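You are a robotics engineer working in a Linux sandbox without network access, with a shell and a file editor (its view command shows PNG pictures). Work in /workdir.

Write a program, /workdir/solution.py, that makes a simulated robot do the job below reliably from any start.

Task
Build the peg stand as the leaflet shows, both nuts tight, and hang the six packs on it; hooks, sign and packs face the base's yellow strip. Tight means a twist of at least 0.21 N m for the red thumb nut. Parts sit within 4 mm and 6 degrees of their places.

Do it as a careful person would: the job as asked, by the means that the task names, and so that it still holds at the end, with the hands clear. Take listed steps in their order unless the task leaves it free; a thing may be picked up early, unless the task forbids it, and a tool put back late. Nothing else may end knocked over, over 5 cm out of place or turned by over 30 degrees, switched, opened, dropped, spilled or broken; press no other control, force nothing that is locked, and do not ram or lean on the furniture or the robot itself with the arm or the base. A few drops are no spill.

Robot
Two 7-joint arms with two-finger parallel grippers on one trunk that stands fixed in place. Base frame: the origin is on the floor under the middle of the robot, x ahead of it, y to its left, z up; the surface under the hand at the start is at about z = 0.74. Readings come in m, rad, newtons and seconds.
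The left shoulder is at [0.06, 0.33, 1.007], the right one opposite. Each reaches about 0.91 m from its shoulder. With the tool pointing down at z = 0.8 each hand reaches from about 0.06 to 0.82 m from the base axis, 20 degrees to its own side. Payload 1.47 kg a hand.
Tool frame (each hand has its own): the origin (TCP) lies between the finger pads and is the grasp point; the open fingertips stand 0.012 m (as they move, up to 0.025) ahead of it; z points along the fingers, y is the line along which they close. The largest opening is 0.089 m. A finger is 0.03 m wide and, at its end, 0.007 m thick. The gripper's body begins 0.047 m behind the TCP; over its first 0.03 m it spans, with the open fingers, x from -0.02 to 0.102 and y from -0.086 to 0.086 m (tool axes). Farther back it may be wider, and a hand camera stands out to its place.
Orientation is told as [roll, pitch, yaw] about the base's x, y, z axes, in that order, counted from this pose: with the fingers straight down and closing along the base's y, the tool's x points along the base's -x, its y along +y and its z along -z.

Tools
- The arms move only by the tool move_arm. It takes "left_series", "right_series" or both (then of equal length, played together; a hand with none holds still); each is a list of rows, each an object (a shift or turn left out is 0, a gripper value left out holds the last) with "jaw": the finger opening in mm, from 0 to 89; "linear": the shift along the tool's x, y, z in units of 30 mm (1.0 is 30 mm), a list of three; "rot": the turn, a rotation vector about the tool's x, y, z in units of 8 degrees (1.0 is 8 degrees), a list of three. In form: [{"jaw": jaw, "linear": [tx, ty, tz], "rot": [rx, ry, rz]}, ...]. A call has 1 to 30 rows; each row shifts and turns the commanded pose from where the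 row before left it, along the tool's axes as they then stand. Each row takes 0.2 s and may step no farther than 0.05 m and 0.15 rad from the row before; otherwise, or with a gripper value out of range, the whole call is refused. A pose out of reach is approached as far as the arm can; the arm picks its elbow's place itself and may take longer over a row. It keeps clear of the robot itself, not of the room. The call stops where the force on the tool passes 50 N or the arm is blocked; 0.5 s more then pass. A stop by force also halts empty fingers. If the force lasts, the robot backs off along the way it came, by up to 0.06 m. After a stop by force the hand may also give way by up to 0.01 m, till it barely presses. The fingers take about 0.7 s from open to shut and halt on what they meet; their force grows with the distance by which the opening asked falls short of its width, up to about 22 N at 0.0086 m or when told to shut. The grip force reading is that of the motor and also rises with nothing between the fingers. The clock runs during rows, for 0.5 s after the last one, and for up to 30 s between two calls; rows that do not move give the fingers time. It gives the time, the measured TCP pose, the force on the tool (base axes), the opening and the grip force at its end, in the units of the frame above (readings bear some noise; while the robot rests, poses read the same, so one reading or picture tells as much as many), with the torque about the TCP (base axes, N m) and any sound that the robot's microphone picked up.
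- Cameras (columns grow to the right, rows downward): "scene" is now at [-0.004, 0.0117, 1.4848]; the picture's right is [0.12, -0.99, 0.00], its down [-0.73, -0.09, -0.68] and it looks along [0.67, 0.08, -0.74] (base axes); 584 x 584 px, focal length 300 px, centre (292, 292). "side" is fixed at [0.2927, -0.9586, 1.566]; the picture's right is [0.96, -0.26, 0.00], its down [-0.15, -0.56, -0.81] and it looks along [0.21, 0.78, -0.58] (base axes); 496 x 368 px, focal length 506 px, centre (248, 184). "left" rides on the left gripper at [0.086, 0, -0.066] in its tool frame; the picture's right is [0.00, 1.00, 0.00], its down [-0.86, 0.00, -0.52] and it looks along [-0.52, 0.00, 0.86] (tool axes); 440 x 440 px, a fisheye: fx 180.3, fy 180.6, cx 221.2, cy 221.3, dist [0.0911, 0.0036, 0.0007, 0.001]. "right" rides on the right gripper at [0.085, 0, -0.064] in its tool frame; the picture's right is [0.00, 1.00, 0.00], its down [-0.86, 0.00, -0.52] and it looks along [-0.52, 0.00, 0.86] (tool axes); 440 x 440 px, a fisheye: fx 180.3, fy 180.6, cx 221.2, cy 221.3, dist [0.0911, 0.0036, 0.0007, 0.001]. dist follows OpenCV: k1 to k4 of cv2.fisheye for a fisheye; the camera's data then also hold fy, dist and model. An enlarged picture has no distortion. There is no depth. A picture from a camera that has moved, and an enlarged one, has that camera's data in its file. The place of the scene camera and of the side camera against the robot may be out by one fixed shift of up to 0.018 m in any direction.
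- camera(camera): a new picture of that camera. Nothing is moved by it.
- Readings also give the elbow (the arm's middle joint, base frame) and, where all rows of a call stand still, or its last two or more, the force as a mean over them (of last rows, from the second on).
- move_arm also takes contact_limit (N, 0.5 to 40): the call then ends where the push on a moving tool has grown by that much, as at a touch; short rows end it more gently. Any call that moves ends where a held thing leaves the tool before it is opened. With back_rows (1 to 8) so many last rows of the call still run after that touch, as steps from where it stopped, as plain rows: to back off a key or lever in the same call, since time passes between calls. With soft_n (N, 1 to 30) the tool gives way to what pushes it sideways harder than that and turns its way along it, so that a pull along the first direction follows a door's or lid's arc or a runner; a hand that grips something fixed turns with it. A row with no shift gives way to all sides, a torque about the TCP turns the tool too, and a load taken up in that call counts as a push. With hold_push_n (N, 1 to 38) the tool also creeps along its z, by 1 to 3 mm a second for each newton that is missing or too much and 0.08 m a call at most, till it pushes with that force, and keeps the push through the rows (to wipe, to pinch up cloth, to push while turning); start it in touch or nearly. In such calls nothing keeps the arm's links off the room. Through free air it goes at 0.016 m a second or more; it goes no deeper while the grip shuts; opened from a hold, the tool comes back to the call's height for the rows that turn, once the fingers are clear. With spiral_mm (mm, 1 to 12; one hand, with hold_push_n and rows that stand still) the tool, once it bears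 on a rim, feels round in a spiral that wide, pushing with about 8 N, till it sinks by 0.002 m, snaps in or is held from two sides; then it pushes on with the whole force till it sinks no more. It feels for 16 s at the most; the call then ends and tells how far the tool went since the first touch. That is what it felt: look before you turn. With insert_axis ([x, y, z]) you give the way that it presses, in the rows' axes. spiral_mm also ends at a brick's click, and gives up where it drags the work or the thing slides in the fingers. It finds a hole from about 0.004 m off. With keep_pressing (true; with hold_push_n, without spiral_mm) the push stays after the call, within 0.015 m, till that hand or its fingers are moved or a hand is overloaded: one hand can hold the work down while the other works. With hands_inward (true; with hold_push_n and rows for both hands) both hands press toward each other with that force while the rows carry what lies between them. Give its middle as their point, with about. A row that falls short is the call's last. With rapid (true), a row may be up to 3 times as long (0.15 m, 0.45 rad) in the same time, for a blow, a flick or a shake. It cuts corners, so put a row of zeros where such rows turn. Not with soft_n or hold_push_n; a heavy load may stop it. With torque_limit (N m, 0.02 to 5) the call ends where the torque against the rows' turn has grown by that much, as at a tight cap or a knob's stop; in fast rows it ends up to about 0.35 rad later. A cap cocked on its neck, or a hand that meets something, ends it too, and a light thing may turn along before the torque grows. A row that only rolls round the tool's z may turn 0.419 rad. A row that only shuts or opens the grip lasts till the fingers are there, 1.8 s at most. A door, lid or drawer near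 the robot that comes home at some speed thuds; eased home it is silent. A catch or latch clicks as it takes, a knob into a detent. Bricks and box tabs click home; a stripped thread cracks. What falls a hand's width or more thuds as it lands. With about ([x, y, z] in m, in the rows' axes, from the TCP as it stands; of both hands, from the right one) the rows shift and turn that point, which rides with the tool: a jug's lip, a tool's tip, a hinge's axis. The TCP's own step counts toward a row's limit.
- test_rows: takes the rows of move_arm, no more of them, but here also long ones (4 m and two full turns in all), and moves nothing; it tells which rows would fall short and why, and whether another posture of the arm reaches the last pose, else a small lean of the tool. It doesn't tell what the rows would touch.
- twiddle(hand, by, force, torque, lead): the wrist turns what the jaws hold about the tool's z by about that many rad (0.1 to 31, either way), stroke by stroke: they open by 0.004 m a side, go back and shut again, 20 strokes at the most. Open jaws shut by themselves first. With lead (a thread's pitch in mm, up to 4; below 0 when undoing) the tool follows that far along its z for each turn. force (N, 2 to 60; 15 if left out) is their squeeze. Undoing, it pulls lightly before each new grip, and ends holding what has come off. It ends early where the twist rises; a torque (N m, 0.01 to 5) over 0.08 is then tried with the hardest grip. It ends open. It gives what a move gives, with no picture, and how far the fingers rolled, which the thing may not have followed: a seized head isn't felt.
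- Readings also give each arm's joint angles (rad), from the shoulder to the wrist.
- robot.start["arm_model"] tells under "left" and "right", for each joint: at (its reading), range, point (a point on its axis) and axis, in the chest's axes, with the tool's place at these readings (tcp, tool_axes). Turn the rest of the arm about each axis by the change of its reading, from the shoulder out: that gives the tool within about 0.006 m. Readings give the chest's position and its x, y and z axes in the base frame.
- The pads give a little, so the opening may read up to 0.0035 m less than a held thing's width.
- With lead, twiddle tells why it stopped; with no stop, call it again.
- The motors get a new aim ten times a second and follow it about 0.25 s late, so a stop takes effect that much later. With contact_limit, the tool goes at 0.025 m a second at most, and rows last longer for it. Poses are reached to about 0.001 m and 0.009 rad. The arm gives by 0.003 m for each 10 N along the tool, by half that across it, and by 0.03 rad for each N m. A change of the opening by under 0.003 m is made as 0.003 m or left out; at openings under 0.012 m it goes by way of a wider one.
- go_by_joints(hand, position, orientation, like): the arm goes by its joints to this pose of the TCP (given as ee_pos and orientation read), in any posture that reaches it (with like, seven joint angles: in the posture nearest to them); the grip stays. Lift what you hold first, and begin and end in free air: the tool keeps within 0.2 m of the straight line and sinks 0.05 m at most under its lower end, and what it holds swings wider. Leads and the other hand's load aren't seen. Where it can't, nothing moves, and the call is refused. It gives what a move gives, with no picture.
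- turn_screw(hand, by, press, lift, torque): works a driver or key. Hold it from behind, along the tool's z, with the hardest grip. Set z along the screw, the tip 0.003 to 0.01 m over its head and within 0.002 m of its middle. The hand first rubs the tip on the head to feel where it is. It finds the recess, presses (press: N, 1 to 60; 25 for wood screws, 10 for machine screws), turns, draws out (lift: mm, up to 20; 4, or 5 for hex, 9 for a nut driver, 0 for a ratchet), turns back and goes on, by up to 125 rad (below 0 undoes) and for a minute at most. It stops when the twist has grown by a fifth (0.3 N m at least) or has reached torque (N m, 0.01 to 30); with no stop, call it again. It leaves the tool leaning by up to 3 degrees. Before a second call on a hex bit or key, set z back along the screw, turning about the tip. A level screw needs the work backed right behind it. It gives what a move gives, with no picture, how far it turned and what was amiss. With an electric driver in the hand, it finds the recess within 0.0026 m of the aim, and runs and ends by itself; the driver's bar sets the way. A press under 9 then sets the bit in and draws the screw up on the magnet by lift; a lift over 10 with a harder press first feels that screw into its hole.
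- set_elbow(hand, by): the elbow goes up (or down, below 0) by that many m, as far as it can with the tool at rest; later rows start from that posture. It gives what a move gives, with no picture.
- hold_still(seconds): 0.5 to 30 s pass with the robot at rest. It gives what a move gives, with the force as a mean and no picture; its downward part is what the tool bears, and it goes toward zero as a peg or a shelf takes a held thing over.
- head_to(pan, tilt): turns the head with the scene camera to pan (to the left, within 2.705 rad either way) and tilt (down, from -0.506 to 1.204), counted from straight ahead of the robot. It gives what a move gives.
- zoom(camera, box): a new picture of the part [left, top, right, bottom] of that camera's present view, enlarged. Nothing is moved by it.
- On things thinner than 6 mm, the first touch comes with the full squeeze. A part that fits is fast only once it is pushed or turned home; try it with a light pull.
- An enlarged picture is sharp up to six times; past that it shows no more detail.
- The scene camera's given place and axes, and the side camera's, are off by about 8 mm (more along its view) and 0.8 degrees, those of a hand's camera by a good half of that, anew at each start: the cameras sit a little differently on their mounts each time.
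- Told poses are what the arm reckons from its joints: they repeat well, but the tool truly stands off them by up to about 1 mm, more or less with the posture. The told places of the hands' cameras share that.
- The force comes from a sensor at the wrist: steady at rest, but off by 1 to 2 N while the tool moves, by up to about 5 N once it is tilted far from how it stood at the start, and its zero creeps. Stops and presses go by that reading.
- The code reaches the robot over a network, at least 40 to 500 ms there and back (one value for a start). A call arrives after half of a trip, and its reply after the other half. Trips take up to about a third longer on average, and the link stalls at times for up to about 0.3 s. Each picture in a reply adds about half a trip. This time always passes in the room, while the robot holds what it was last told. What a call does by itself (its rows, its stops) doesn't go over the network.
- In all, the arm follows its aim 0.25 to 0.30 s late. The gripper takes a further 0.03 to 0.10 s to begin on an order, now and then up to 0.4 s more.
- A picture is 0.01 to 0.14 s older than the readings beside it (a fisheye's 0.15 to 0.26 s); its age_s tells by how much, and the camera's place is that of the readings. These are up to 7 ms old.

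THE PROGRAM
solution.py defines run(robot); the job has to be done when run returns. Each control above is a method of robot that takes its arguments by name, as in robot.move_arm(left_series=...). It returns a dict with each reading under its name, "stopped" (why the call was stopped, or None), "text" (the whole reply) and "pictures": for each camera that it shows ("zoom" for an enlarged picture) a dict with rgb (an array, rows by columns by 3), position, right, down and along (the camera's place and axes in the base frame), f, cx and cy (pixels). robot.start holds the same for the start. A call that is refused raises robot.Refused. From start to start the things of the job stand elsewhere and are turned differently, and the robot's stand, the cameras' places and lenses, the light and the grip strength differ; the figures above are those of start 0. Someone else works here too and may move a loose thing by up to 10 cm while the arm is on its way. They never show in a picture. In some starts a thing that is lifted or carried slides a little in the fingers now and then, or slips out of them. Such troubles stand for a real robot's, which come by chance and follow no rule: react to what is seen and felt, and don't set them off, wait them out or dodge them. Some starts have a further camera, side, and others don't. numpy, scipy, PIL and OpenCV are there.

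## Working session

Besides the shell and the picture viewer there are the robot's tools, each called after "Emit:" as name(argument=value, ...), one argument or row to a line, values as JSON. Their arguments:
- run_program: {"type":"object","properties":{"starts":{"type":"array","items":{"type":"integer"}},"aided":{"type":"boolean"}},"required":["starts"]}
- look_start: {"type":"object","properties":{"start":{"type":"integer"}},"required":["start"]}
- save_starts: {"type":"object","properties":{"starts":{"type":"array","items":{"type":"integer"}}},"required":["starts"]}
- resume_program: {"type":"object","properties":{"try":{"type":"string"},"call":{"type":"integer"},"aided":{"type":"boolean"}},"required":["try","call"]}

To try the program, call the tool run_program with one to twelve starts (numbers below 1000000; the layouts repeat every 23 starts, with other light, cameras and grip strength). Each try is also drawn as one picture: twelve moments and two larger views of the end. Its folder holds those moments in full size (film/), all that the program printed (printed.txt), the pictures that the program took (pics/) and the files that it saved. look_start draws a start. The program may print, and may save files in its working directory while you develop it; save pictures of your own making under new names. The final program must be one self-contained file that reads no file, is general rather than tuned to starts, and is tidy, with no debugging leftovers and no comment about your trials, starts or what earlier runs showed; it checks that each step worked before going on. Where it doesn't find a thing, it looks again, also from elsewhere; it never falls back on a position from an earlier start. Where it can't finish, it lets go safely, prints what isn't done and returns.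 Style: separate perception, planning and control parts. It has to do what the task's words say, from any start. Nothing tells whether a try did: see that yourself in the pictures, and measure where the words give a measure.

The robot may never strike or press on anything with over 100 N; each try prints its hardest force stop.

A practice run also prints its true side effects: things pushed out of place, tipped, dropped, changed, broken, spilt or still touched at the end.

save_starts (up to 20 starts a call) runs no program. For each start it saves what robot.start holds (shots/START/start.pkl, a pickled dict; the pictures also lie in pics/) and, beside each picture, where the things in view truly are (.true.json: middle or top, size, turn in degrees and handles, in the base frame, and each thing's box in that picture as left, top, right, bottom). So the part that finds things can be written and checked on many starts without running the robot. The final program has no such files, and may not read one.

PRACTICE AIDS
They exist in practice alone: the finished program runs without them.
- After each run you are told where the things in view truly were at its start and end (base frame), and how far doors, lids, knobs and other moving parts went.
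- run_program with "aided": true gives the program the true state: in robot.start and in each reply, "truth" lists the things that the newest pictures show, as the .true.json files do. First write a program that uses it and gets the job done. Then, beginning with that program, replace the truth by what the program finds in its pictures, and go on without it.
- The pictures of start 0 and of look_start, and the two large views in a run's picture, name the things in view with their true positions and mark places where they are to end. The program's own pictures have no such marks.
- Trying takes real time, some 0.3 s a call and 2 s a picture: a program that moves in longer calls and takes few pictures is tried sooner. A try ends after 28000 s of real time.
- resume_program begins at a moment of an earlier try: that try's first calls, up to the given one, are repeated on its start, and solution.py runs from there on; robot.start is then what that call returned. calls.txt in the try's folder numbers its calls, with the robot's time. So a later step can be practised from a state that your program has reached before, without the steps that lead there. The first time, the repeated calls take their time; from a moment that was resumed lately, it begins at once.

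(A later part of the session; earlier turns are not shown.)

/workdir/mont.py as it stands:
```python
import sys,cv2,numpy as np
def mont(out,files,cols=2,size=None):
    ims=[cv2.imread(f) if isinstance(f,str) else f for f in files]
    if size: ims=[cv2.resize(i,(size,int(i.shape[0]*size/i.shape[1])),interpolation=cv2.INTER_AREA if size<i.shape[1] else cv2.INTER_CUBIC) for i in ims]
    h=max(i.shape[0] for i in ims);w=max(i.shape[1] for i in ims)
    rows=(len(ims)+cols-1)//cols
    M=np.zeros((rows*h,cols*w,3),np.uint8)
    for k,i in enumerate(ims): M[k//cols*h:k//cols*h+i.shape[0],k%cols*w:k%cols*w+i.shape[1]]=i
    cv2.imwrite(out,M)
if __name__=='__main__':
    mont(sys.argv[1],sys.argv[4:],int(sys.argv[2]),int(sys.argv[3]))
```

```bash
cd /workdir && ls && wc -l src/*.py && cat src/a_geometry.py
```

```text
dev
mk.sh
mont.py
pics
runs
shots
solution.py
src
start0
  262 src/a_geometry.py
  170 src/b_parts.py
  302 src/c_vision.py
  734 total
"""Builds the peg stand from its leaflet and hangs the six packs on it.

Layout: geometry and part models, perception, planning, control, and the job itself.
Part frames: x to the right as seen from the front, y to the back, z up.
"""
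import collections
import functools
import itertools
import math

import cv2
import numpy as np
from scipy.spatial.transform import Rotation

# ---------------------------------------------------------------------------
# Geometry
# ---------------------------------------------------------------------------

MM = 0.001
DEG = math.pi / 180
EX, EY, EZ = np.eye(3)
FINGERS_DOWN = np.diag([-1.0, 1.0, -1.0])


def unit(v):
    return np.asarray(v, float) / np.linalg.norm(v)


def turn(rotvec):
    return Rotation.from_rotvec(rotvec).as_matrix()


def rotvec(matrix):
    return Rotation.from_matrix(matrix[:3, :3]).as_rotvec()


def frame(position=(0, 0, 0), axes=None):
    pose = np.eye(4)
    pose[:3, 3] = position
    if axes is not None:
        pose[:3, :3] = axes
    return pose


def flat(x, y, z, yaw=0.0):
    return frame((x, y, z), turn(yaw * EZ))


def mm(x=0.0, y=0.0, z=0.0):
    return frame((x * MM, y * MM, z * MM))


def spin(axis, angle):
    return frame(axes=turn(np.asarray(axis, float) * angle))


def inverse(pose):
    return frame(-pose[:3, :3].T @ pose[:3, 3], pose[:3, :3].T)


def apply(pose, points):
    return np.asarray(points, float) @ pose[:3, :3].T + pose[:3, 3]


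def moved(pose, offset):
    """The pose shifted by an offset in base axes."""
    return frame(pose[:3, 3] + offset, pose[:3, :3])


def raised(pose, height):
    return moved(pose, height * EZ)


def nudged(pose, twist):
    """The pose shifted and turned by a twist in its own axes."""
    return pose @ frame(twist[:3], turn(twist[3:]))


def twist_between(a, b):
    step = inverse(a) @ b
    return np.r_[step[:3, 3], rotvec(step)]


def gap(a, b):
    """Distance and angle between two poses."""
    twist = twist_between(a, b)
    return np.linalg.norm(twist[:3]), np.linalg.norm(twist[3:])


def blend(a, b, share):
    return frame(a[:3, 3] + share * (b[:3, 3] - a[:3, 3]),
                 a[:3, :3] @ turn(share * twist_between(a, b)[3:]))


def yaw_of(pose):
    return math.atan2(pose[1, 0], pose[0, 0])


def lean_of(pose):
    return math.acos(np.clip(pose[2, 2], -1, 1))


def wrap(angle):
    return (angle + math.pi) % (2 * math.pi) - math.pi


def tool_axes(yaw=0.0, pitch=0.0, roll=0.0):
    """Fingers down at this yaw; a positive pitch points them away from the hand camera's side."""
    return turn(yaw * EZ) @ turn(-pitch * EY) @ turn(roll * EX) @ FINGERS_DOWN


def separation(poses, boxes, bodies, far=0.03):
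    """For each pose, how far the boxes that it carries stay from the bodies (at most `far`)."""
    poses = np.reshape(poses, (-1, 4, 4))
    least = np.full(len(poses), far)
    if not bodies:
        return least
    axes_b = np.concatenate([np.broadcast_to(b.pose[:3, :3], (len(b.shape.solids), 3, 3)) for b in bodies])
    centre_b = np.concatenate([apply(b.pose, b.shape.solids.mean(1)) for b in bodies])
    half_b = np.concatenate([np.ptp(b.shape.solids, axis=1) / 2 for b in bodies])
    extent_b = np.einsum('mij,mj->mi', np.abs(axes_b), half_b)
    half_a = np.ptp(boxes, axis=1) / 2
    for first in range(0, len(poses), 500):
        axes_a = poses[first:first + 500, :3, :3]
        centre_a = np.einsum('pij,kj->pki', axes_a, boxes.mean(1)) + poses[first:first + 500, None, :3, 3]
        extent_a = np.einsum('pij,kj->pki', np.abs(axes_a), half_a) + far
        near = np.flatnonzero(np.all((centre_b - extent_b < (centre_a + extent_a).max((0, 1)))
                                     & (centre_b + extent_b > (centre_a - extent_a).min((0, 1))), 1))
        p, k, m = np.nonzero(np.all(np.abs(centre_a[:, :, None] - centre_b[near])
                                    < extent_a[:, :, None] + extent_b[near], -1))
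        m = near[m]
        between = np.einsum('nij,ni->nj', axes_a[p], centre_b[m] - centre_a[p, k])
        sides_b = np.einsum('nij,nik->nkj', axes_a[p], axes_b[m])
        crossed = np.cross(np.eye(3)[:, None], sides_b[:, None]).reshape(-1, 9, 3)
        lines = np.concatenate([np.broadcast_to(np.eye(3), sides_b.shape), sides_b, crossed], 1)
        length = np.linalg.norm(lines, axis=2)
        apart = (np.abs(lines @ between[..., None]) - np.abs(lines) @ half_a[k, :, None]
                 - np.abs(lines @ sides_b.swapaxes(1, 2)) @ half_b[m, :, None])[..., 0]
        np.minimum.at(least, first + p, np.where(length > 0.01, apart / (length + 1e-9), -1.0).max(1))
    return least


Mark = collections.namedtuple('Mark', 'colour point weight face other_face')


class Shape:
    """A thing's solid boxes, points on its edges and coloured marks. Given in mm, kept in m."""

    def __init__(self, kind, colour=None, folds=1, pitch=2.0):
        self.kind, self.colour, self.folds, self.pitch = kind, colour, folds, pitch
        self.points = np.zeros((0, 3))
        self.tangents = np.zeros((0, 3))
        self.radii = np.zeros(0)
        self.solids = np.zeros((0, 2, 3))
        self.marks = []
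        self.rests = [np.eye(4)]

    @property
    def middle(self):
        return (self.solids[:, 0].min(0) + self.solids[:, 1].max(0)) / 2

    @property
    def radius(self):
        return np.linalg.norm(self.solids[:, 1].max(0) - self.middle)

    def corners(self):
        return np.array([c for solid in self.solids for c in itertools.product(*solid.T)])

    def _add(self, points, tangents, radii=0.0):
        self.points = np.vstack([self.points, points * MM])
        self.tangents = np.vstack([self.tangents, np.broadcast_to(tangents, points.shape)])
        self.radii = np.r_[self.radii, np.broadcast_to(radii, len(points)) * MM]

    def line(self, a, b, radius=0.0):
        a, b = np.array(a, float), np.array(b, float)
        length = np.linalg.norm(b - a)
        if length > 4.3:
            count = int(np.clip(length / self.pitch + 0.3, 2, 40))
            along = np.linspace(1.2 / length, 1 - 1.2 / length, count)
            self._add(a + along[:, None] * (b - a), unit(b - a), radius)

    def rectangle(self, xs, ys, z):
        corners = [(xs[i], ys[j], z) for i, j in ((0, 0), (1, 0), (1, 1), (0, 1), (0, 0))]
        for a, b in zip(corners, corners[1:]):
            self.line(a, b)

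    def rod(self, a, b, radius):
        for side in (-radius, radius):
            self.line(a, b, side)

    def circle(self, centre, axis, radius, count=24):
        u = unit(np.cross(axis, EX if abs(axis[0]) < 0.9 else EY))
        v = np.cross(unit(axis), u)
        angle = np.arange(count)[:, None] * 2 * math.pi / count
        self._add(centre + radius * (np.cos(angle) * u + np.sin(angle) * v),
                  np.cos(angle) * v - np.sin(angle) * u)

    def solid(self, xs, ys, zs):
        self.solids = np.vstack([self.solids, [np.sort([xs, ys, zs]).T * MM]])

    def box(self, xs, ys, zs, foot=True):
        self.solid(xs, ys, zs)
        for z in zs if foot else zs[1:]:
            self.rectangle(xs, ys, z)
        for x, y in itertools.product(xs, ys):
            self.line((x, y, zs[0]), (x, y, zs[1]))

    def mark(self, colour, points, weight=1.0, face=(0, 0, 0), other_face=(0, 0, 0)):
        """Points that show a colour (or, with a negative weight, do not).

        With faces given they count only where just one of the two is turned to the camera.
        """
        points = np.reshape(list(points), (-1, 3))
        self.marks += [Mark(colour, p * MM, weight / len(points), face, other_face) for p in points]

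    def paint(self, colour, xs, ys, zs, weight=1.0, halo=4.0):
        """Marks a box as coloured, and the space just beyond its silhouette as not."""
        spans = np.array([xs, ys, zs], float)
        inner = [np.linspace(a + 2, b - 2, int(np.clip((b - a) / 20 + 1.5, 2, 6))) if b - a > 6
                 else [(a + b) / 2] for a, b in spans]
        self.mark(colour, itertools.product(*inner), weight)
        for i, j in itertools.combinations(range(3), 2) if halo else ():
            for a, b in itertools.product((-1, 1), repeat=2):
                places = list(inner)
                places[i], places[j] = [spans[i, max(a, 0)] + a * halo], [spans[j, max(b, 0)] + b * halo]
                self.mark(colour, itertools.product(*places), -weight * len(inner[3 - i - j]) / 20,
                          a * np.eye(3)[i], b * np.eye(3)[j])

    def may_rest(self, *turns):
        """Sets the ways it lies on a level surface, each centred over the origin."""
        self.rests = []
        for pose in turns:
            middle = apply(pose, self.middle)
            self.rests.append(moved(pose, (-middle[0], -middle[1], -apply(pose, self.corners())[:, 2].min())))

    def joined(self, other, offset):
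        """This shape with another one added at an offset (m)."""
        both = Shape(self.kind, self.colour, self.folds)
        both.points = np.vstack([self.points, other.points + offset])
        both.tangents = np.vstack([self.tangents, other.tangents])
        both.radii = np.r_[self.radii, other.radii]
        both.solids = np.vstack([self.solids, other.solids + offset])
        both.marks = self.marks + [mark._replace(point=mark.point + offset) for mark in other.marks]
        return both


class Body:
    """A shape at a pose in the base frame."""

    def __init__(self, shape, pose=None):
        self.shape, self.kind, self.pose = shape, shape.kind, pose

    def at(self, pose):
        return Body(self.shape, pose)

    @property
    def position(self):
        return self.pose[:3, 3]

    @property
    def middle(self):
        return apply(self.pose, self.shape.middle)
```

```bash
cd /workdir && cat src/b_parts.py && cat dev/env.py && cat dev/m6.py
```

```text
# ---------------------------------------------------------------------------
# Models of the parts, the fixtures and the hand (mm)
# ---------------------------------------------------------------------------

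TABLE_Z = 0.74
UP = np.eye(4)
COLOURS = ('green', 'pink', 'blue')
STUD_X, HOOK_X, PACK_Y = (-130, 130), (-80, 0, 80), (-27, -51.7)
FRAME_Y, SOCKET_FLOOR, POST_TOP, BAR_TOP, RAIL_TOP, STUD_TIP = 40, 10, 155, 171, 179, 191
PACK_HOLE, ROD_Z = 94, -14


def base_shape():
    shape = Shape('base', 'black')
    shape.box((-150, 150), (-70, 70), (0, SOCKET_FLOOR), foot=False)
    shape.rectangle((-130, 130), (-64, -46), 10.5)
    for x in STUD_X:
        shape.box((x - 12.1, x + 12.1), (FRAME_Y - 12.1, FRAME_Y + 12.1), (SOCKET_FLOOR, 44), foot=False)
        shape.rectangle((x - 8.35, x + 8.35), (FRAME_Y - 8.35, FRAME_Y + 8.35), 44)
    shape.paint('black', (-150, 150), (-70, 70), (5, 10))
    shape.paint('yellow', (-130, 130), (-63, -47), (10, 11), 0.5, halo=0)
    return shape


def post_shape():
    shape = Shape('post', 'white', folds=4)
    shape.box((-8, 8), (-8, 8), (0, 145))
    shape.rod((0, 0, 145), (0, 0, 180), 2.9)
    shape.solid((-2.2, 2.2), (-2.2, 2.2), (145, 181))
    shape.paint('white', (-8, 8), (-8, 8), (0, 145))
    shape.may_rest(UP, spin(EY, 90 * DEG))
    return shape


def bar_shape():
    shape = Shape('bar', 'white', folds=2)
    shape.box((-145, 145), (-10, 10), (0, 16))
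    for x in STUD_X:
        shape.circle((x, 0, 16), EZ, 3.75)
    for x, side in itertools.product(HOOK_X, (-1, 1)):
        shape.box((x + side * 10.7, x + side * 14.3), (-12.4, 12.4), (0, 15.9))
    shape.paint('white', (-145, 145), (-10, 10), (0, 16), halo=5)
    shape.may_rest(UP, spin(EX, 90 * DEG))
    return shape


def sign_shape():
    shape = Shape('sign', 'yellow')
    shape.box((-145, 145), (-10, 10), (4, 8))
    shape.box((-85, 85), (-1.5, 1.5), (8, 53), foot=False)
    for side in (-1, 1):
        shape.circle((side * 130, 0, 8), EZ, 3.85)
        shape.box((side * 115, side * 145), (-10, 10), (0, 4))
    shape.paint('yellow', (-145, 145), (-10, 10), (3, 8))
    shape.paint('yellow', (-85, 85), (-1.5, 1.5), (44, 53), 0.6)
    tag = list(itertools.product((39, 48, 57, 66, 74), (0,), (20, 40)))
    shape.mark('red', tag, 0.4, face=-EY)
    shape.mark('yellow', tag + [(-x, y, z) for x, y, z in tag], 0.4, face=EY)
    shape.may_rest(UP, spin(EX, 100.7 * DEG), spin(EX, -100.7 * DEG))
    return shape


def hook_shape():
    shape = Shape('hook', 'steel', pitch=1.5)
    shape.box((-10, 10), (-13.2, 13.2), (0, 2), foot=False)
    shape.box((-10, 10), (-13.2, -10.6), (-17, 0))
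    shape.box((-10, 10), (10.6, 13.2), (-12, 0))
    shape.rod((0, -13.2, ROD_Z), (0, -63, ROD_Z), 2)
    shape.rod((0, -63, ROD_Z), (0, -73, -9), 2)
    shape.solid((-1.6, 1.6), (-65, -13.2), (ROD_Z - 1.6, ROD_Z + 1.6))
    shape.solid((-1.6, 1.6), (-74.5, -68), (-12, -8))
    shape.may_rest(spin(EX, -12 * DEG), spin(EY, 90 * DEG), spin(EY, -90 * DEG), spin(EY, 180 * DEG))
    return shape


def nut_shape():
    shape = Shape('nut', 'red', folds=16)
    for z, radius in ((5, 13.6), (16, 13.6), (0, 7), (16, 3.2), (0, 3.2)):
        shape.circle((0, 0, z), EZ, radius, int(10 + 2.2 * radius))
    for a, b in ((9.5, 9.5), (13, 3), (3, 13)):
        shape.solid((-a, a), (-b, b), (5, 16))
    shape.solid((-4.8, 4.8), (-4.8, 4.8), (0, 5))
    for way in (turn(k * 45 * DEG * EZ) @ EX for k in range(8)):
        shape.mark('red', [11 * way + 7 * EZ, 11 * way + 14 * EZ])
        shape.mark('red', [6 * way + 16 * EZ], face=EZ)
        shape.mark('red', [5 * way], -1, face=-EZ)
        shape.mark('red', [16.5 * way + 18 * EZ], -1, way, EZ)
        shape.mark('red', [16.5 * way + 3 * EZ], -1, way, -EZ)
    shape.may_rest(UP, spin(EY, 90 * DEG), spin(EY, 180 * DEG))
    return shape


def pack_shape(colour):
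    shape = Shape('pack', colour, pitch=3)
    shape.box((-28, 28), (-11, 11), (0, 77))
    shape.box((-28, 28), (-1.5, 1.5), (77, 108), foot=False)
    for y in (-1.5, 1.5):
        shape.circle((0, y, PACK_HOLE), EY, 5.5)
    shape.paint(colour, (-28, 28), (-1.5, 1.5), (72, 108))
    shape.mark(colour, itertools.product((-24, -16, 16, 24), (-11,), (40, 52, 72)), 0.7, face=-EY)
    shape.mark('white', itertools.product((-23, 23), (-11,), (6, 22)), 0.2, face=-EY)
    shape.mark('white', itertools.product((-24, 24), (11,), (10, 30, 50, 68)), 0.9, face=EY)
    shape.may_rest(UP, *(spin(axis, side * 90 * DEG) for axis in (EX, EY) for side in (-1, 1)))
    return shape


def board_shape():
    shape = Shape('board', 'wood', pitch=4)
    shape.box((-95, 95), (-150, 110), (0, 12), foot=False)
    shape.box((-90, 90), (-10, 10), (12, 43), foot=False)
    for x in (-45, 45):
        shape.box((x - 14.5, x + 14.5), (65.5, 94.5), (12, 34), foot=False)
    shape.paint('wood', (-95, 95), (-150, 110), (0, 12))
    return shape


def tray_shape():
    shape = Shape('tray', 'wood', pitch=4)
    shape.solid((-93, 93), (-98, 98), (0, 4))
    for side in (-1, 1):
        shape.box((side * 88, side * 93), (-98, 98), (0, 25), foot=False)
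        shape.box((-93, 93), (side * 93, side * 98), (0, 25), foot=False)
    shape.paint('wood', (-93, 93), (-98, 98), (0, 25))
    return shape


def leaflet_shape():
    shape = Shape('leaflet', 'white', pitch=8)
    shape.box((-211, 211), (0, 4), (0, 300))
    shape.paint('white', (-211, 211), (0, 4), (0, 300), halo=6)
    shape.mark('black', itertools.product((33, 169), (0,), (28, 40, 52)), 0.3)
    shape.rests = [spin(EX, -30 * DEG)]
    return shape


def fingertip(opening):
    """How far the fingertips stand ahead of the TCP (mm) at an opening (mm)."""
    return math.sqrt(52 ** 2 - (opening / 2 - 10) ** 2) - 26.8


@functools.lru_cache(None)
def hand_shape(opening, pad=0.0):
    """The gripper in its tool frame, grown by `pad` except on the gripping faces and the tips."""
    shape, inner, tip = Shape('hand'), opening / 2, fingertip(opening)
    for side in (-1, 1):
        shape.solid((-15, 15), (side * inner, side * (inner + 7 + pad / 3)), (tip - 10, tip))
        shape.solid((-15, 15), (side * inner, side * (inner + 14 + pad / 3)), (tip - 40, tip - 10))
        shape.solid((-15, 15), (side * (inner + 3), side * (inner + 18 + pad / 3)), (tip - 55, tip - 40))
        shape.solid((-8, 8), (side * (inner + 10), side * (inner + 32 + pad)), (-47, tip - 45))
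        shape.solid((-8, 8), (side * 20, side * (inner + 46 + pad)), (-80, tip - 58))
    for xs, y, zs in (((-24, 24), 52, (-80, -47)), ((-38, 38), 52, (-150, -80)), ((-58, -30), 20, (-140, -85)),
                      ((-46, 46), 46, (-290, -150)), ((38, 80), 8, (-130, -85)), ((75, 110), 14, (-98, -62))):
        shape.solid((xs[0] - pad, xs[1] + pad), (-y - pad, y + pad), (zs[0] - pad, zs[1] + pad))
    return shape


def block(kind, xs, ys, zs):
    shape = Shape(kind)
    shape.solid(xs, ys, zs)
    return shape


SHAPES = {shape.kind: shape for shape in (
    base_shape(), post_shape(), bar_shape(), sign_shape(), hook_shape(), nut_shape(),
    board_shape(), tray_shape(), leaflet_shape())}
PACKS = {colour: pack_shape(colour) for colour in COLOURS}
TABLE = Body(block('table', (-500, 2000), (-2000, 2000), (-200, 0)), flat(0, 0, TABLE_Z))
HAND_CAMERA = frame((0.086, 0, -0.065), np.column_stack([EY, (-0.856, 0, -0.517), (-0.517, 0, 0.856)]))
import sys; sys.path.insert(0,'/workdir')
import glob as _g, json, pickle, time
for _f in sorted(_g.glob('/workdir/src/*.py')): exec(compile(open(_f).read(),_f,'exec'))
from mont import mont
np.set_printoptions(precision=3, suppress=True, linewidth=200)
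def show(p): return '%s rv %s' % ((p[:3, 3] * 1000).round(1), (rotvec(p) / DEG).round(1))
def truth(s):
    T={}
    for f in _g.glob(f'/workdir/shots/{s}/pics/*.true.json'):
        for t in json.load(open(f))['things']: T[(t['name'],tuple(t['centre']))]=t
    return list(T.values())
def draw(v, bodies, k=2):
    im = cv2.resize(np.ascontiguousarray(v.rgb[..., ::-1]), None, fx=k, fy=k, interpolation=cv2.INTER_CUBIC)
    for b in bodies:
        for p in Outline(b, v, [c for c in bodies if c is not b]).pixels:
            cv2.circle(im, tuple(int(round(((c + .5) * k - .5) * 16)) for c in p), 8, (255, 0, 255), -1, cv2.LINE_AA, 4)
    return im
exec(open('/workdir/dev/env.py').read())
for s in (0,3,7,11,46):
    d=pickle.load(open(f'/workdir/shots/{s}/start.pkl','rb')); print([ (np.array(d['arm_model'][h]['point'][1])+d['chest position']).round(3) for h in('left','right')])
c=Camera('scene'); c.mount=frame(np.array((2.37, 5.8, -3.28))*MM,turn(np.array((0.704, -0.254, 0.256))*DEG)); ims=[]
for i,w in enumerate((89,36,3,36)):
    p=pickle.load(open(f'runs/008_start16/grip{i}.pkl','rb')); v=View(c,p); st=p['state']
    P=frame(st['left_ee_pos'],Rotation.from_euler('xyz',st['left_orientation']).as_matrix()@FINGERS_DOWN); im=np.ascontiguousarray(v.rgb[...,::-1])
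    for so in hand_shape(w).solids:
        C=np.array(list(itertools.product(*so.T))); u=v.project(apply(P,C))
        cv2.polylines(im,[cv2.convexHull(u.astype(np.int32))],True,(255,0,255),1)
    ims.append(im)
mont('/tmp/a.png',ims,4,470); print('ok')
```

```bash
cd /workdir && cat src/c_vision.py && cat dev/t1.py
```

```text
# ---------------------------------------------------------------------------
# Perception: pictures and fitting of shapes to their edges
# ---------------------------------------------------------------------------

HUES = {'red': (1, 13), 'wood': (30, 12), 'yellow': (53, 11), 'green': (128, 24), 'blue': (220, 22), 'pink': (335, 14)}
SATURATIONS = {'red': 0.45, 'wood': 0.28, 'yellow': 0.5, 'green': 0.36, 'blue': 0.38, 'pink': 0.27}


class Camera:
    """What has been learnt about a camera: the correction of its told pose and its reading of the grey table."""

    def __init__(self, name):
        self.name, self.mount, self.grey = name, np.eye(4), np.full(3, 125.0)


def ramp(values, level, width):
    return np.clip((values - level) / width + 0.5, 0, 1)


class View:
    """One pinhole picture. `screens` are the parts of the robot that may hide things in it."""

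    def __init__(self, camera, picture, screens=()):
        self.camera, self.screens = camera, list(screens)
        self.rgb = np.asarray(picture['rgb'], np.uint8)
        self.smooth = cv2.GaussianBlur(self.rgb.astype(np.float32), (0, 0), 0.8)
        axes = np.column_stack([picture[k] for k in ('right', 'down', 'along')])
        self.told = frame(picture['position'], turn(rotvec(axes)))
        self.f = picture['f']
        self.centre = np.array([picture['cx'], picture['cy']]) - 0.5
        self.size = np.array(self.rgb.shape[1::-1])
        self.error = np.eye(4)
        self._colours = {}

    @property
    def pose(self):
        return self.told @ self.camera.mount @ self.error

    def project(self, points):
        local = apply(inverse(self.pose), points)
        return self.f * local[..., :2] / np.maximum(local[..., 2:], 1e-3) + self.centre

    def rays(self, pixels):
        plane = (np.asarray(pixels, float) - self.centre) / self.f
        return np.concatenate([plane, np.ones_like(plane[..., :1])], -1) @ self.pose[:3, :3].T

    def on_level(self, pixels, z):
        rays, eye = self.rays(pixels), self.pose[:3, 3]
        return eye + rays * (z - eye[2]) / np.minimum(rays[..., 2:], -1e-3)

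    def shows(self, pixels, margin=2):
        return np.all((pixels >= margin) & (pixels < self.size - 1 - margin), -1)

    def sample(self, pixels, image=None):
        image = self.smooth if image is None else image
        listed = pixels.reshape(-1, 2).astype(np.float32)
        padded = np.vstack([listed, np.zeros((-len(listed) % 256 + 256, 2), np.float32)])
        values = cv2.remap(image, padded.reshape(-1, 256, 2), None, cv2.INTER_LINEAR,
                           borderMode=cv2.BORDER_REPLICATE)
        values = values.reshape((-1,) + image.shape[2:])[:len(listed)]
        return values.reshape(pixels.shape[:-1] + image.shape[2:])

    def colour(self, name):
        """A picture of how clearly each pixel has the named colour, from 0 to 1."""
        if name not in self._colours:
            balanced = (self.smooth / self.camera.grey).astype(np.float32)
            hue, saturation, value = cv2.split(cv2.cvtColor(balanced, cv2.COLOR_RGB2HSV))
            dull = 1 - ramp(saturation, 0.24, 0.1)
            if name in HUES:
                middle, width = HUES[name]
                off = np.abs((hue - middle + 180) % 360 - 180)
                share = (1 - ramp(off, width, 6)) * ramp(saturation, SATURATIONS[name], 0.14) * ramp(value, 0.2, 0.1)
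            elif name == 'white':
                share = dull * ramp(value, 1.27, 0.3)
            elif name == 'black':
                share = (1 - ramp(saturation, 0.4, 0.15)) * (1 - ramp(value, 0.6, 0.15))
            else:
                share = dull * ramp(value, 0.62, 0.1) * (1 - ramp(value, 1.35, 0.2))
            self._colours[name] = share.astype(np.float32)
        return self._colours[name]


def hidden(points, eye, bodies, grow):
    """Which points have one of the bodies between them and the eye."""
    blocked = np.zeros(len(points), bool)
    for body in bodies:
        to_local = inverse(body.pose)
        start = apply(to_local, points)[:, None]
        way = apply(to_local, eye) - start
        way[np.abs(way) < 1e-9] = 1e-9
        near = (body.shape.solids[:, 0] - grow - start) / way
        far = (body.shape.solids[:, 1] + grow - start) / way
        enter, leave = np.minimum(near, far).max(2), np.maximum(near, far).min(2)
        blocked |= ((enter < leave) & (leave > 0) & (enter < 1)).any(1)
    return blocked


class Outline:
    """The edge points of a body that a view should show, with their normals in the picture."""

    def __init__(self, body, view, others=(), margin=3):
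        shape, eye = body.shape, view.pose[:3, 3]
        sideways = np.cross(shape.tangents, apply(inverse(body.pose), eye) - shape.points)
        sideways /= np.linalg.norm(sideways, axis=1, keepdims=True) + 1e-12
        local = shape.points + shape.radii[:, None] * sideways
        world = apply(body.pose, local)
        pixels = view.project(world)
        depth = (world - eye) @ view.pose[:3, 2]
        along = view.project(apply(body.pose, local + 0.1 * MM * shape.tangents)) - pixels
        length = np.linalg.norm(along, axis=1) + 1e-12
        keep = np.flatnonzero(view.shows(pixels, margin) & (depth > 0.02)
                              & (length * depth / view.f > 0.025 * MM))
        keep = keep[~hidden(world[keep], eye, [body], -0.2 * MM)]
        keep = keep[~hidden(world[keep], eye, others, -0.3 * MM)]
        keep = keep[~hidden(world[keep], eye, view.screens, 0.0)]
        self.view, self.index = view, keep
        self.local, self.pixels, self.depth = local[keep], pixels[keep], depth[keep]
        self.normals = along[keep][:, ::-1] * (1, -1) / length[keep, None]

        self.scale = view.f / np.median(self.depth) if len(keep) else 0.0

    def jacobians(self, pose):
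        """How the points move along their normals (px) with a twist of the body and of the camera."""
        to_camera = inverse(self.view.pose) @ pose
        seen = apply(to_camera, self.local)
        pull = np.c_[self.normals, -(self.normals * seen[:, :2]).sum(1) / seen[:, 2]] * self.view.f / seen[:, 2:]
        own = pull @ to_camera[:3, :3]
        return np.c_[own, np.cross(self.local, own)], -np.c_[pull, np.cross(seen, pull)]

    def profiles(self, span):
        """The colour's slope, and how clear an edge that makes, at each pixel within span along the normals."""
        steps = np.arange(-span - 1, span + 2.0)
        lanes = self.normals[:, ::-1] * (1, -1)
        spots = self.pixels[:, None] + steps[None, :, None] * self.normals[:, None]
        colour = sum(self.view.sample(spots + k * lanes[:, None]) for k in (-1.5, 0, 1.5)) / 3
        slope = np.linalg.norm(colour[:, 2:] - colour[:, :-2], axis=2)
        return slope, slope / (slope + 6 + 0.1 * colour[:, 1:-1].mean(2))

    def find_edges(self, reach):
        """Offset along each normal to the likeliest edge within reach (px), and its clarity."""
        span = int(math.ceil(reach)) + 1
        steps = np.arange(-span, span + 1.0)
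        slope, clarity = self.profiles(span)
        peak = (slope[:, 1:-1] >= slope[:, :-2]) & (slope[:, 1:-1] > slope[:, 2:])
        merit = peak * clarity[:, 1:-1] ** 2 * np.exp(-(steps[1:-1] / (reach + 0.5)) ** 2)
        best, rows = merit.argmax(1) + 1, np.arange(len(slope))
        low, top, high = (slope[rows, best + k] for k in (-1, 0, 1))
        offset = steps[best] + np.clip(0.5 * (high - low) / (2 * top - low - high + 1e-6), -1, 1)
        return offset, ramp(clarity[rows, best], 0.5, 0.4) * (merit.max(1) > 0)


def play(x=0.0, y=0.0, z=0.0, roll=0.0, pitch=0.0, yaw=0.0, axes=None):
    """How far a pose may be off (mm, degrees), as columns of twists; along `axes` if not its own."""
    twists = np.diag([x * MM, y * MM, z * MM, roll * DEG, pitch * DEG, yaw * DEG])
    return twists if axes is None else np.kron(np.eye(2), axes) @ twists


def level_play(pose, side, yaw, height=0.0, lean=0.0):
    """Play of a thing that lies on a level surface."""
    return play(side, side, height, lean, lean, yaw, axes=pose[:3, :3].T)


MOUNT_PLAY = play(6, 6, 10, 0.8, 0.8, 0.8)
VIEW_PLAY = play(0.4, 0.4, 0.4, 0.05, 0.05, 0.05)


def fit(bodies, plays, views, others=(), cameras=(), reach=(1.5, 1.0, 0.6, 0.5), view_play=VIEW_PLAY):
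    """Moves the bodies, the views and the mounts of the given cameras until the edges match.

    Each is drawn toward its pose at the call, as loosely as its play allows. `reach` is how far edges
    are sought in each round (mm). Gives for each body the share of its edges that was found.
    """
    slots = ([(body, 'pose') for body in bodies] + [(view, 'error') for view in views]
             + [(camera, 'mount') for camera in cameras])
    plays = list(plays) + [view_play] * len(views) + [MOUNT_PLAY] * len(cameras)
    anchors = [body.pose for body in bodies] + [np.eye(4)] * (len(slots) - len(bodies))
    state = np.concatenate([np.linalg.pinv(p) @ twist_between(anchor, getattr(*slot))
                            for p, anchor, slot in zip(plays, anchors, slots)])
    support = np.zeros((len(bodies), 2))
    for metres in np.array(reach) * MM:
        blocks = []
        support[:] = 0
        for (i, body), (j, view) in itertools.product(enumerate(bodies), enumerate(views, len(bodies))):
            line = Outline(body, view, [b for b in list(bodies) + list(others) if b is not body])
            if len(line.index) < 4:
                continue
            pixels = max(metres * line.scale, 1.5)
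            offset, clarity = line.find_edges(pixels)
            by_body, by_camera = line.jacobians(body.pose)
            columns = [(i, by_body), (j, by_camera)]
            columns += [(k, by_camera) for k, slot in enumerate(slots) if slot[0] is view.camera]
            jacobian = np.zeros((len(offset), len(state)))
            for k, part in columns:
                jacobian[:, 6 * k:6 * k + 6] = part @ plays[k]
            weight = clarity / (0.25 + (0.15 * MM * line.scale) ** 2) * min(1.0, 40 / len(offset))
            blocks.append((jacobian, offset, weight, np.full(len(offset), max(pixels / 3, 0.6))))
            found = (clarity > 0.25) & (np.abs(offset) < max(1.3, 0.5 * MM * line.scale))
            support[i] += found.sum(), len(found)
        if not blocks:
            break
        jacobian, offset, weight, spread = (np.concatenate(part) for part in zip(*blocks))
        step = np.zeros(len(state))
        for widen in (2.0, 1.4, 1.0, 1.0):
            robust = weight / (1 + ((offset - jacobian @ step) / (widen * spread)) ** 2) ** 2
            normal = jacobian.T @ (jacobian * robust[:, None]) + np.eye(len(state))
            step = np.linalg.solve(normal, jacobian.T @ (robust * offset) - state)
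        state += step
        for slot, p, part in zip(slots, plays, step.reshape(-1, 6)):
            setattr(*slot, nudged(getattr(*slot), p @ part))
    return support[:, 0] / np.maximum(support[:, 1], 12)


def likeness(shape, poses, views):
    """How well the colours in the views agree with the shape at each pose, up to 1."""
    poses = np.reshape(poses, (-1, 4, 4)).astype(np.float32)
    if not shape.marks:
        return np.zeros(len(poses))
    colours, points, weights, faces, other_faces = (np.array(column) for column in zip(*shape.marks))
    always = ~faces.any(1)
    signed = np.column_stack([np.maximum(weights, 0), np.maximum(-weights, 0)])
    found, sought = np.zeros((2, len(poses), 2))
    for view, first in itertools.product(views, range(0, len(poses), 4000)):
        part = slice(first, first + 4000)
        axes, places = poses[part, :3, :3], poses[part, :3, 3]
        pixels = view.project(points @ axes.swapaxes(1, 2) + places[:, None])
        to_eye = np.einsum('nij,ni->nj', axes, view.pose[:3, 3] - places) - shape.middle
        counted = view.shows(pixels) & (always | ((to_eye @ faces.T > 0) != (to_eye @ other_faces.T > 0)))
        shown = np.zeros(counted.shape)
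        for name in set(colours):
            shown[:, colours == name] = view.sample(pixels[:, colours == name], view.colour(name))
        found[part] += (shown * counted) @ signed
        sought[part] += counted @ signed
    return found / np.maximum(sought, 0.3 * signed.sum(0) + 1e-9) @ (1.0, -0.8)


SCATTER = np.vstack([np.zeros(6), np.random.default_rng(0).uniform(-1, 1, (2500, 6))])


def snap(body, freedom, views, others=(), rounds=3):
    """Tries poses all over the freedom, then ever closer round the best, and moves the body there."""
    for shrink in 0.4 ** np.arange(rounds):
        twists = shrink * SCATTER @ freedom.T
        merit, total = np.zeros(len(twists)), 1e-9
        for view in views:
            line = Outline(body, view, [b for b in others if b is not body])
            if len(line.index) < 4:
                continue
            moves = twists @ line.jacobians(body.pose)[0].T
            span = int(min(np.abs(moves).max(), 120)) + 2
            blur = max(moves.std() / 6, 1.0)
            profile = ramp(line.profiles(span)[1], 0.5, 0.4).astype(np.float32)
            profile = cv2.dilate(profile, np.ones((1, 2 * int(blur / 2) + 1), np.uint8))
            profile = cv2.GaussianBlur(profile, (2 * int(1.5 * blur) + 1, 1), blur / 2)
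            columns = np.clip(np.rint(moves).astype(int) + span, 0, 2 * span)
            merit += profile[np.arange(len(profile)), columns].sum(1)
            total += len(profile)
        poses = np.tile(np.eye(4), (len(twists), 1, 1))
        poses[:, :3, :3], poses[:, :3, 3] = turn(twists[:, 3:]), twists[:, :3]
        poses = body.pose @ poses
        merit = merit / total - 0.01 * shrink * (SCATTER ** 2) @ freedom.any(0)
        best = np.argsort(-merit)[:400]
        body.pose = poses[best[np.argmax(merit[best] + 0.5 * likeness(body.shape, poses[best], views))]]


def learn_grey(views, points):
    """Sets the camera's grey from the dull colours at these points of the table."""
    pixels = [view.project(points) for view in views]
    colours = np.vstack([view.sample(p[view.shows(p)]) for view, p in zip(views, pixels)])
    colours = colours[np.ptp(colours, axis=1) < 0.25 * colours.max(1)]
    order = np.argsort(colours.sum(1))
    views[0].camera.grey = np.median(colours[order[len(order) // 2:len(order) * 3 // 4]], axis=0)


def grid(xs, ys, step):
    x, y = np.meshgrid(np.arange(*xs, step), np.arange(*ys, step), indexing='ij')
    return np.stack([x.ravel(), y.ravel(), np.full(x.size, TABLE_Z)], 1)


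def vote(shape, view, places, rests, yaws=None, count=8):
    """The likeliest distinct poses of a shape that rests at one of the places."""
    if yaws is None:
        yaws = np.linspace(-math.pi, math.pi, 4 * int(np.clip(shape.radius / 0.007, 4, 24)), endpoint=False)
    poses = [np.zeros((0, 4, 4))]
    main = np.array([mark.point for mark in shape.marks if mark.weight > 0 and mark.colour == shape.colour])
    for rest, yaw in itertools.product(rests, yaws):
        turned = spin(EZ, yaw) @ rest
        if abs(rest[2, 2]) > 0.99 and not 0 <= (yaw - yaws[0]) * shape.folds < 2 * math.pi - 1e-6:
            continue
        pixels = view.project(places[:, None] + apply(turned, main[::max(1, len(main) // 5)]))
        likely = places[view.sample(pixels, view.colour(shape.colour)).mean(1) > 0.4]
        poses.append(np.tile(turned, (len(likely), 1, 1)))
        poses[-1][:, :3, 3] += likely
    poses = np.concatenate(poses)
    merit, chosen = likeness(shape, poses, [view]), []
    middles = poses[:, :3, :3] @ shape.middle + poses[:, :3, 3]
    while len(chosen) < count and len(poses) and merit.max() > 0.2:
        best = merit.argmax()
        chosen.append(poses[best])
        alike = np.einsum('nij,ij->n', poses[:, :3, :3], poses[best, :3, :3]) > (2.4 if shape.folds < 8 else -2)
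        merit[alike & (np.linalg.norm(middles - middles[best], axis=1) < 0.025)] = 0
    return chosen
exec(open('/workdir/dev/env.py').read())
NAME={'peg stand base':'base','cross bar':'bar','header sign':'sign','red thumb nut':'nut'}
ims=[]
for s in map(int,sys.argv[1:]):
    d=pickle.load(open(f'/workdir/shots/{s}/start.pkl','rb')); v=View(Camera('scene'),d['pictures']['scene'])
    learn_grey([v],grid((.45,.75),(-.25,.25),.01)); P=grid((.2,.92),(-.55,.6),.006); T=truth(s); out=[]; B=[]; t0=time.time()
    for k,sh in list(SHAPES.items())+list(PACKS.items()):
        if k in('hook','post'): continue
        big=k in('board','tray','leaflet')
        c=vote(sh,v,grid((.3,1.1),(-.55,.6),.012) if big else P,sh.rests[:1],np.arange(-135,-44,4)*DEG if big else None,4)
        r=[]
        for p in c:
            b=Body(sh,p); snap(b,level_play(p,8,4),[v],rounds=2); su=fit([b],[level_play(p,10,5)],[v],view_play=0*VIEW_PLAY)[0]; r.append((likeness(sh,b.pose,[v])[0]+.5*su,b))
        r.sort(key=lambda x:-x[0]); n=2 if k in COLOURS+('nut',) else 1; got=[]
        for m,b in r:
            if len(got)<n and all(np.linalg.norm(b.middle-g.middle)>.03 for g in got):
                got.append(b); B.append(b); tt=[t for t in T if NAME.get(t['name'],t['name'].split()[0])==k]
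                if tt:
                    t=min(tt,key=lambda t:np.linalg.norm(b.middle-t['centre'])); e=np.linalg.norm((b.middle-t['centre'])[:2])*1000; a=wrap((yaw_of(b.pose)-t['yaw']*DEG)*sh.folds)/sh.folds/DEG
                    if e>25 or abs(a)>15 or m<.6: out.append('%s %.2f e%.0f a%.0f'%(k,m,e,a))
                else: out.append('%s %.2f'%(k[:2],m))
        if len(got)<n: out.append(k+' MISSING')
    print(s,'%.0fs'%(time.time()-t0),'; '.join(out))
    c=v.project(np.array([.62,0,.8])); im=draw(v,B,2); x,y=(2*c).astype(int); ims.append(im[max(0,y-190):y+190,max(0,x-310):x+310])
mont('/tmp/a.png',ims[:12],3)
```

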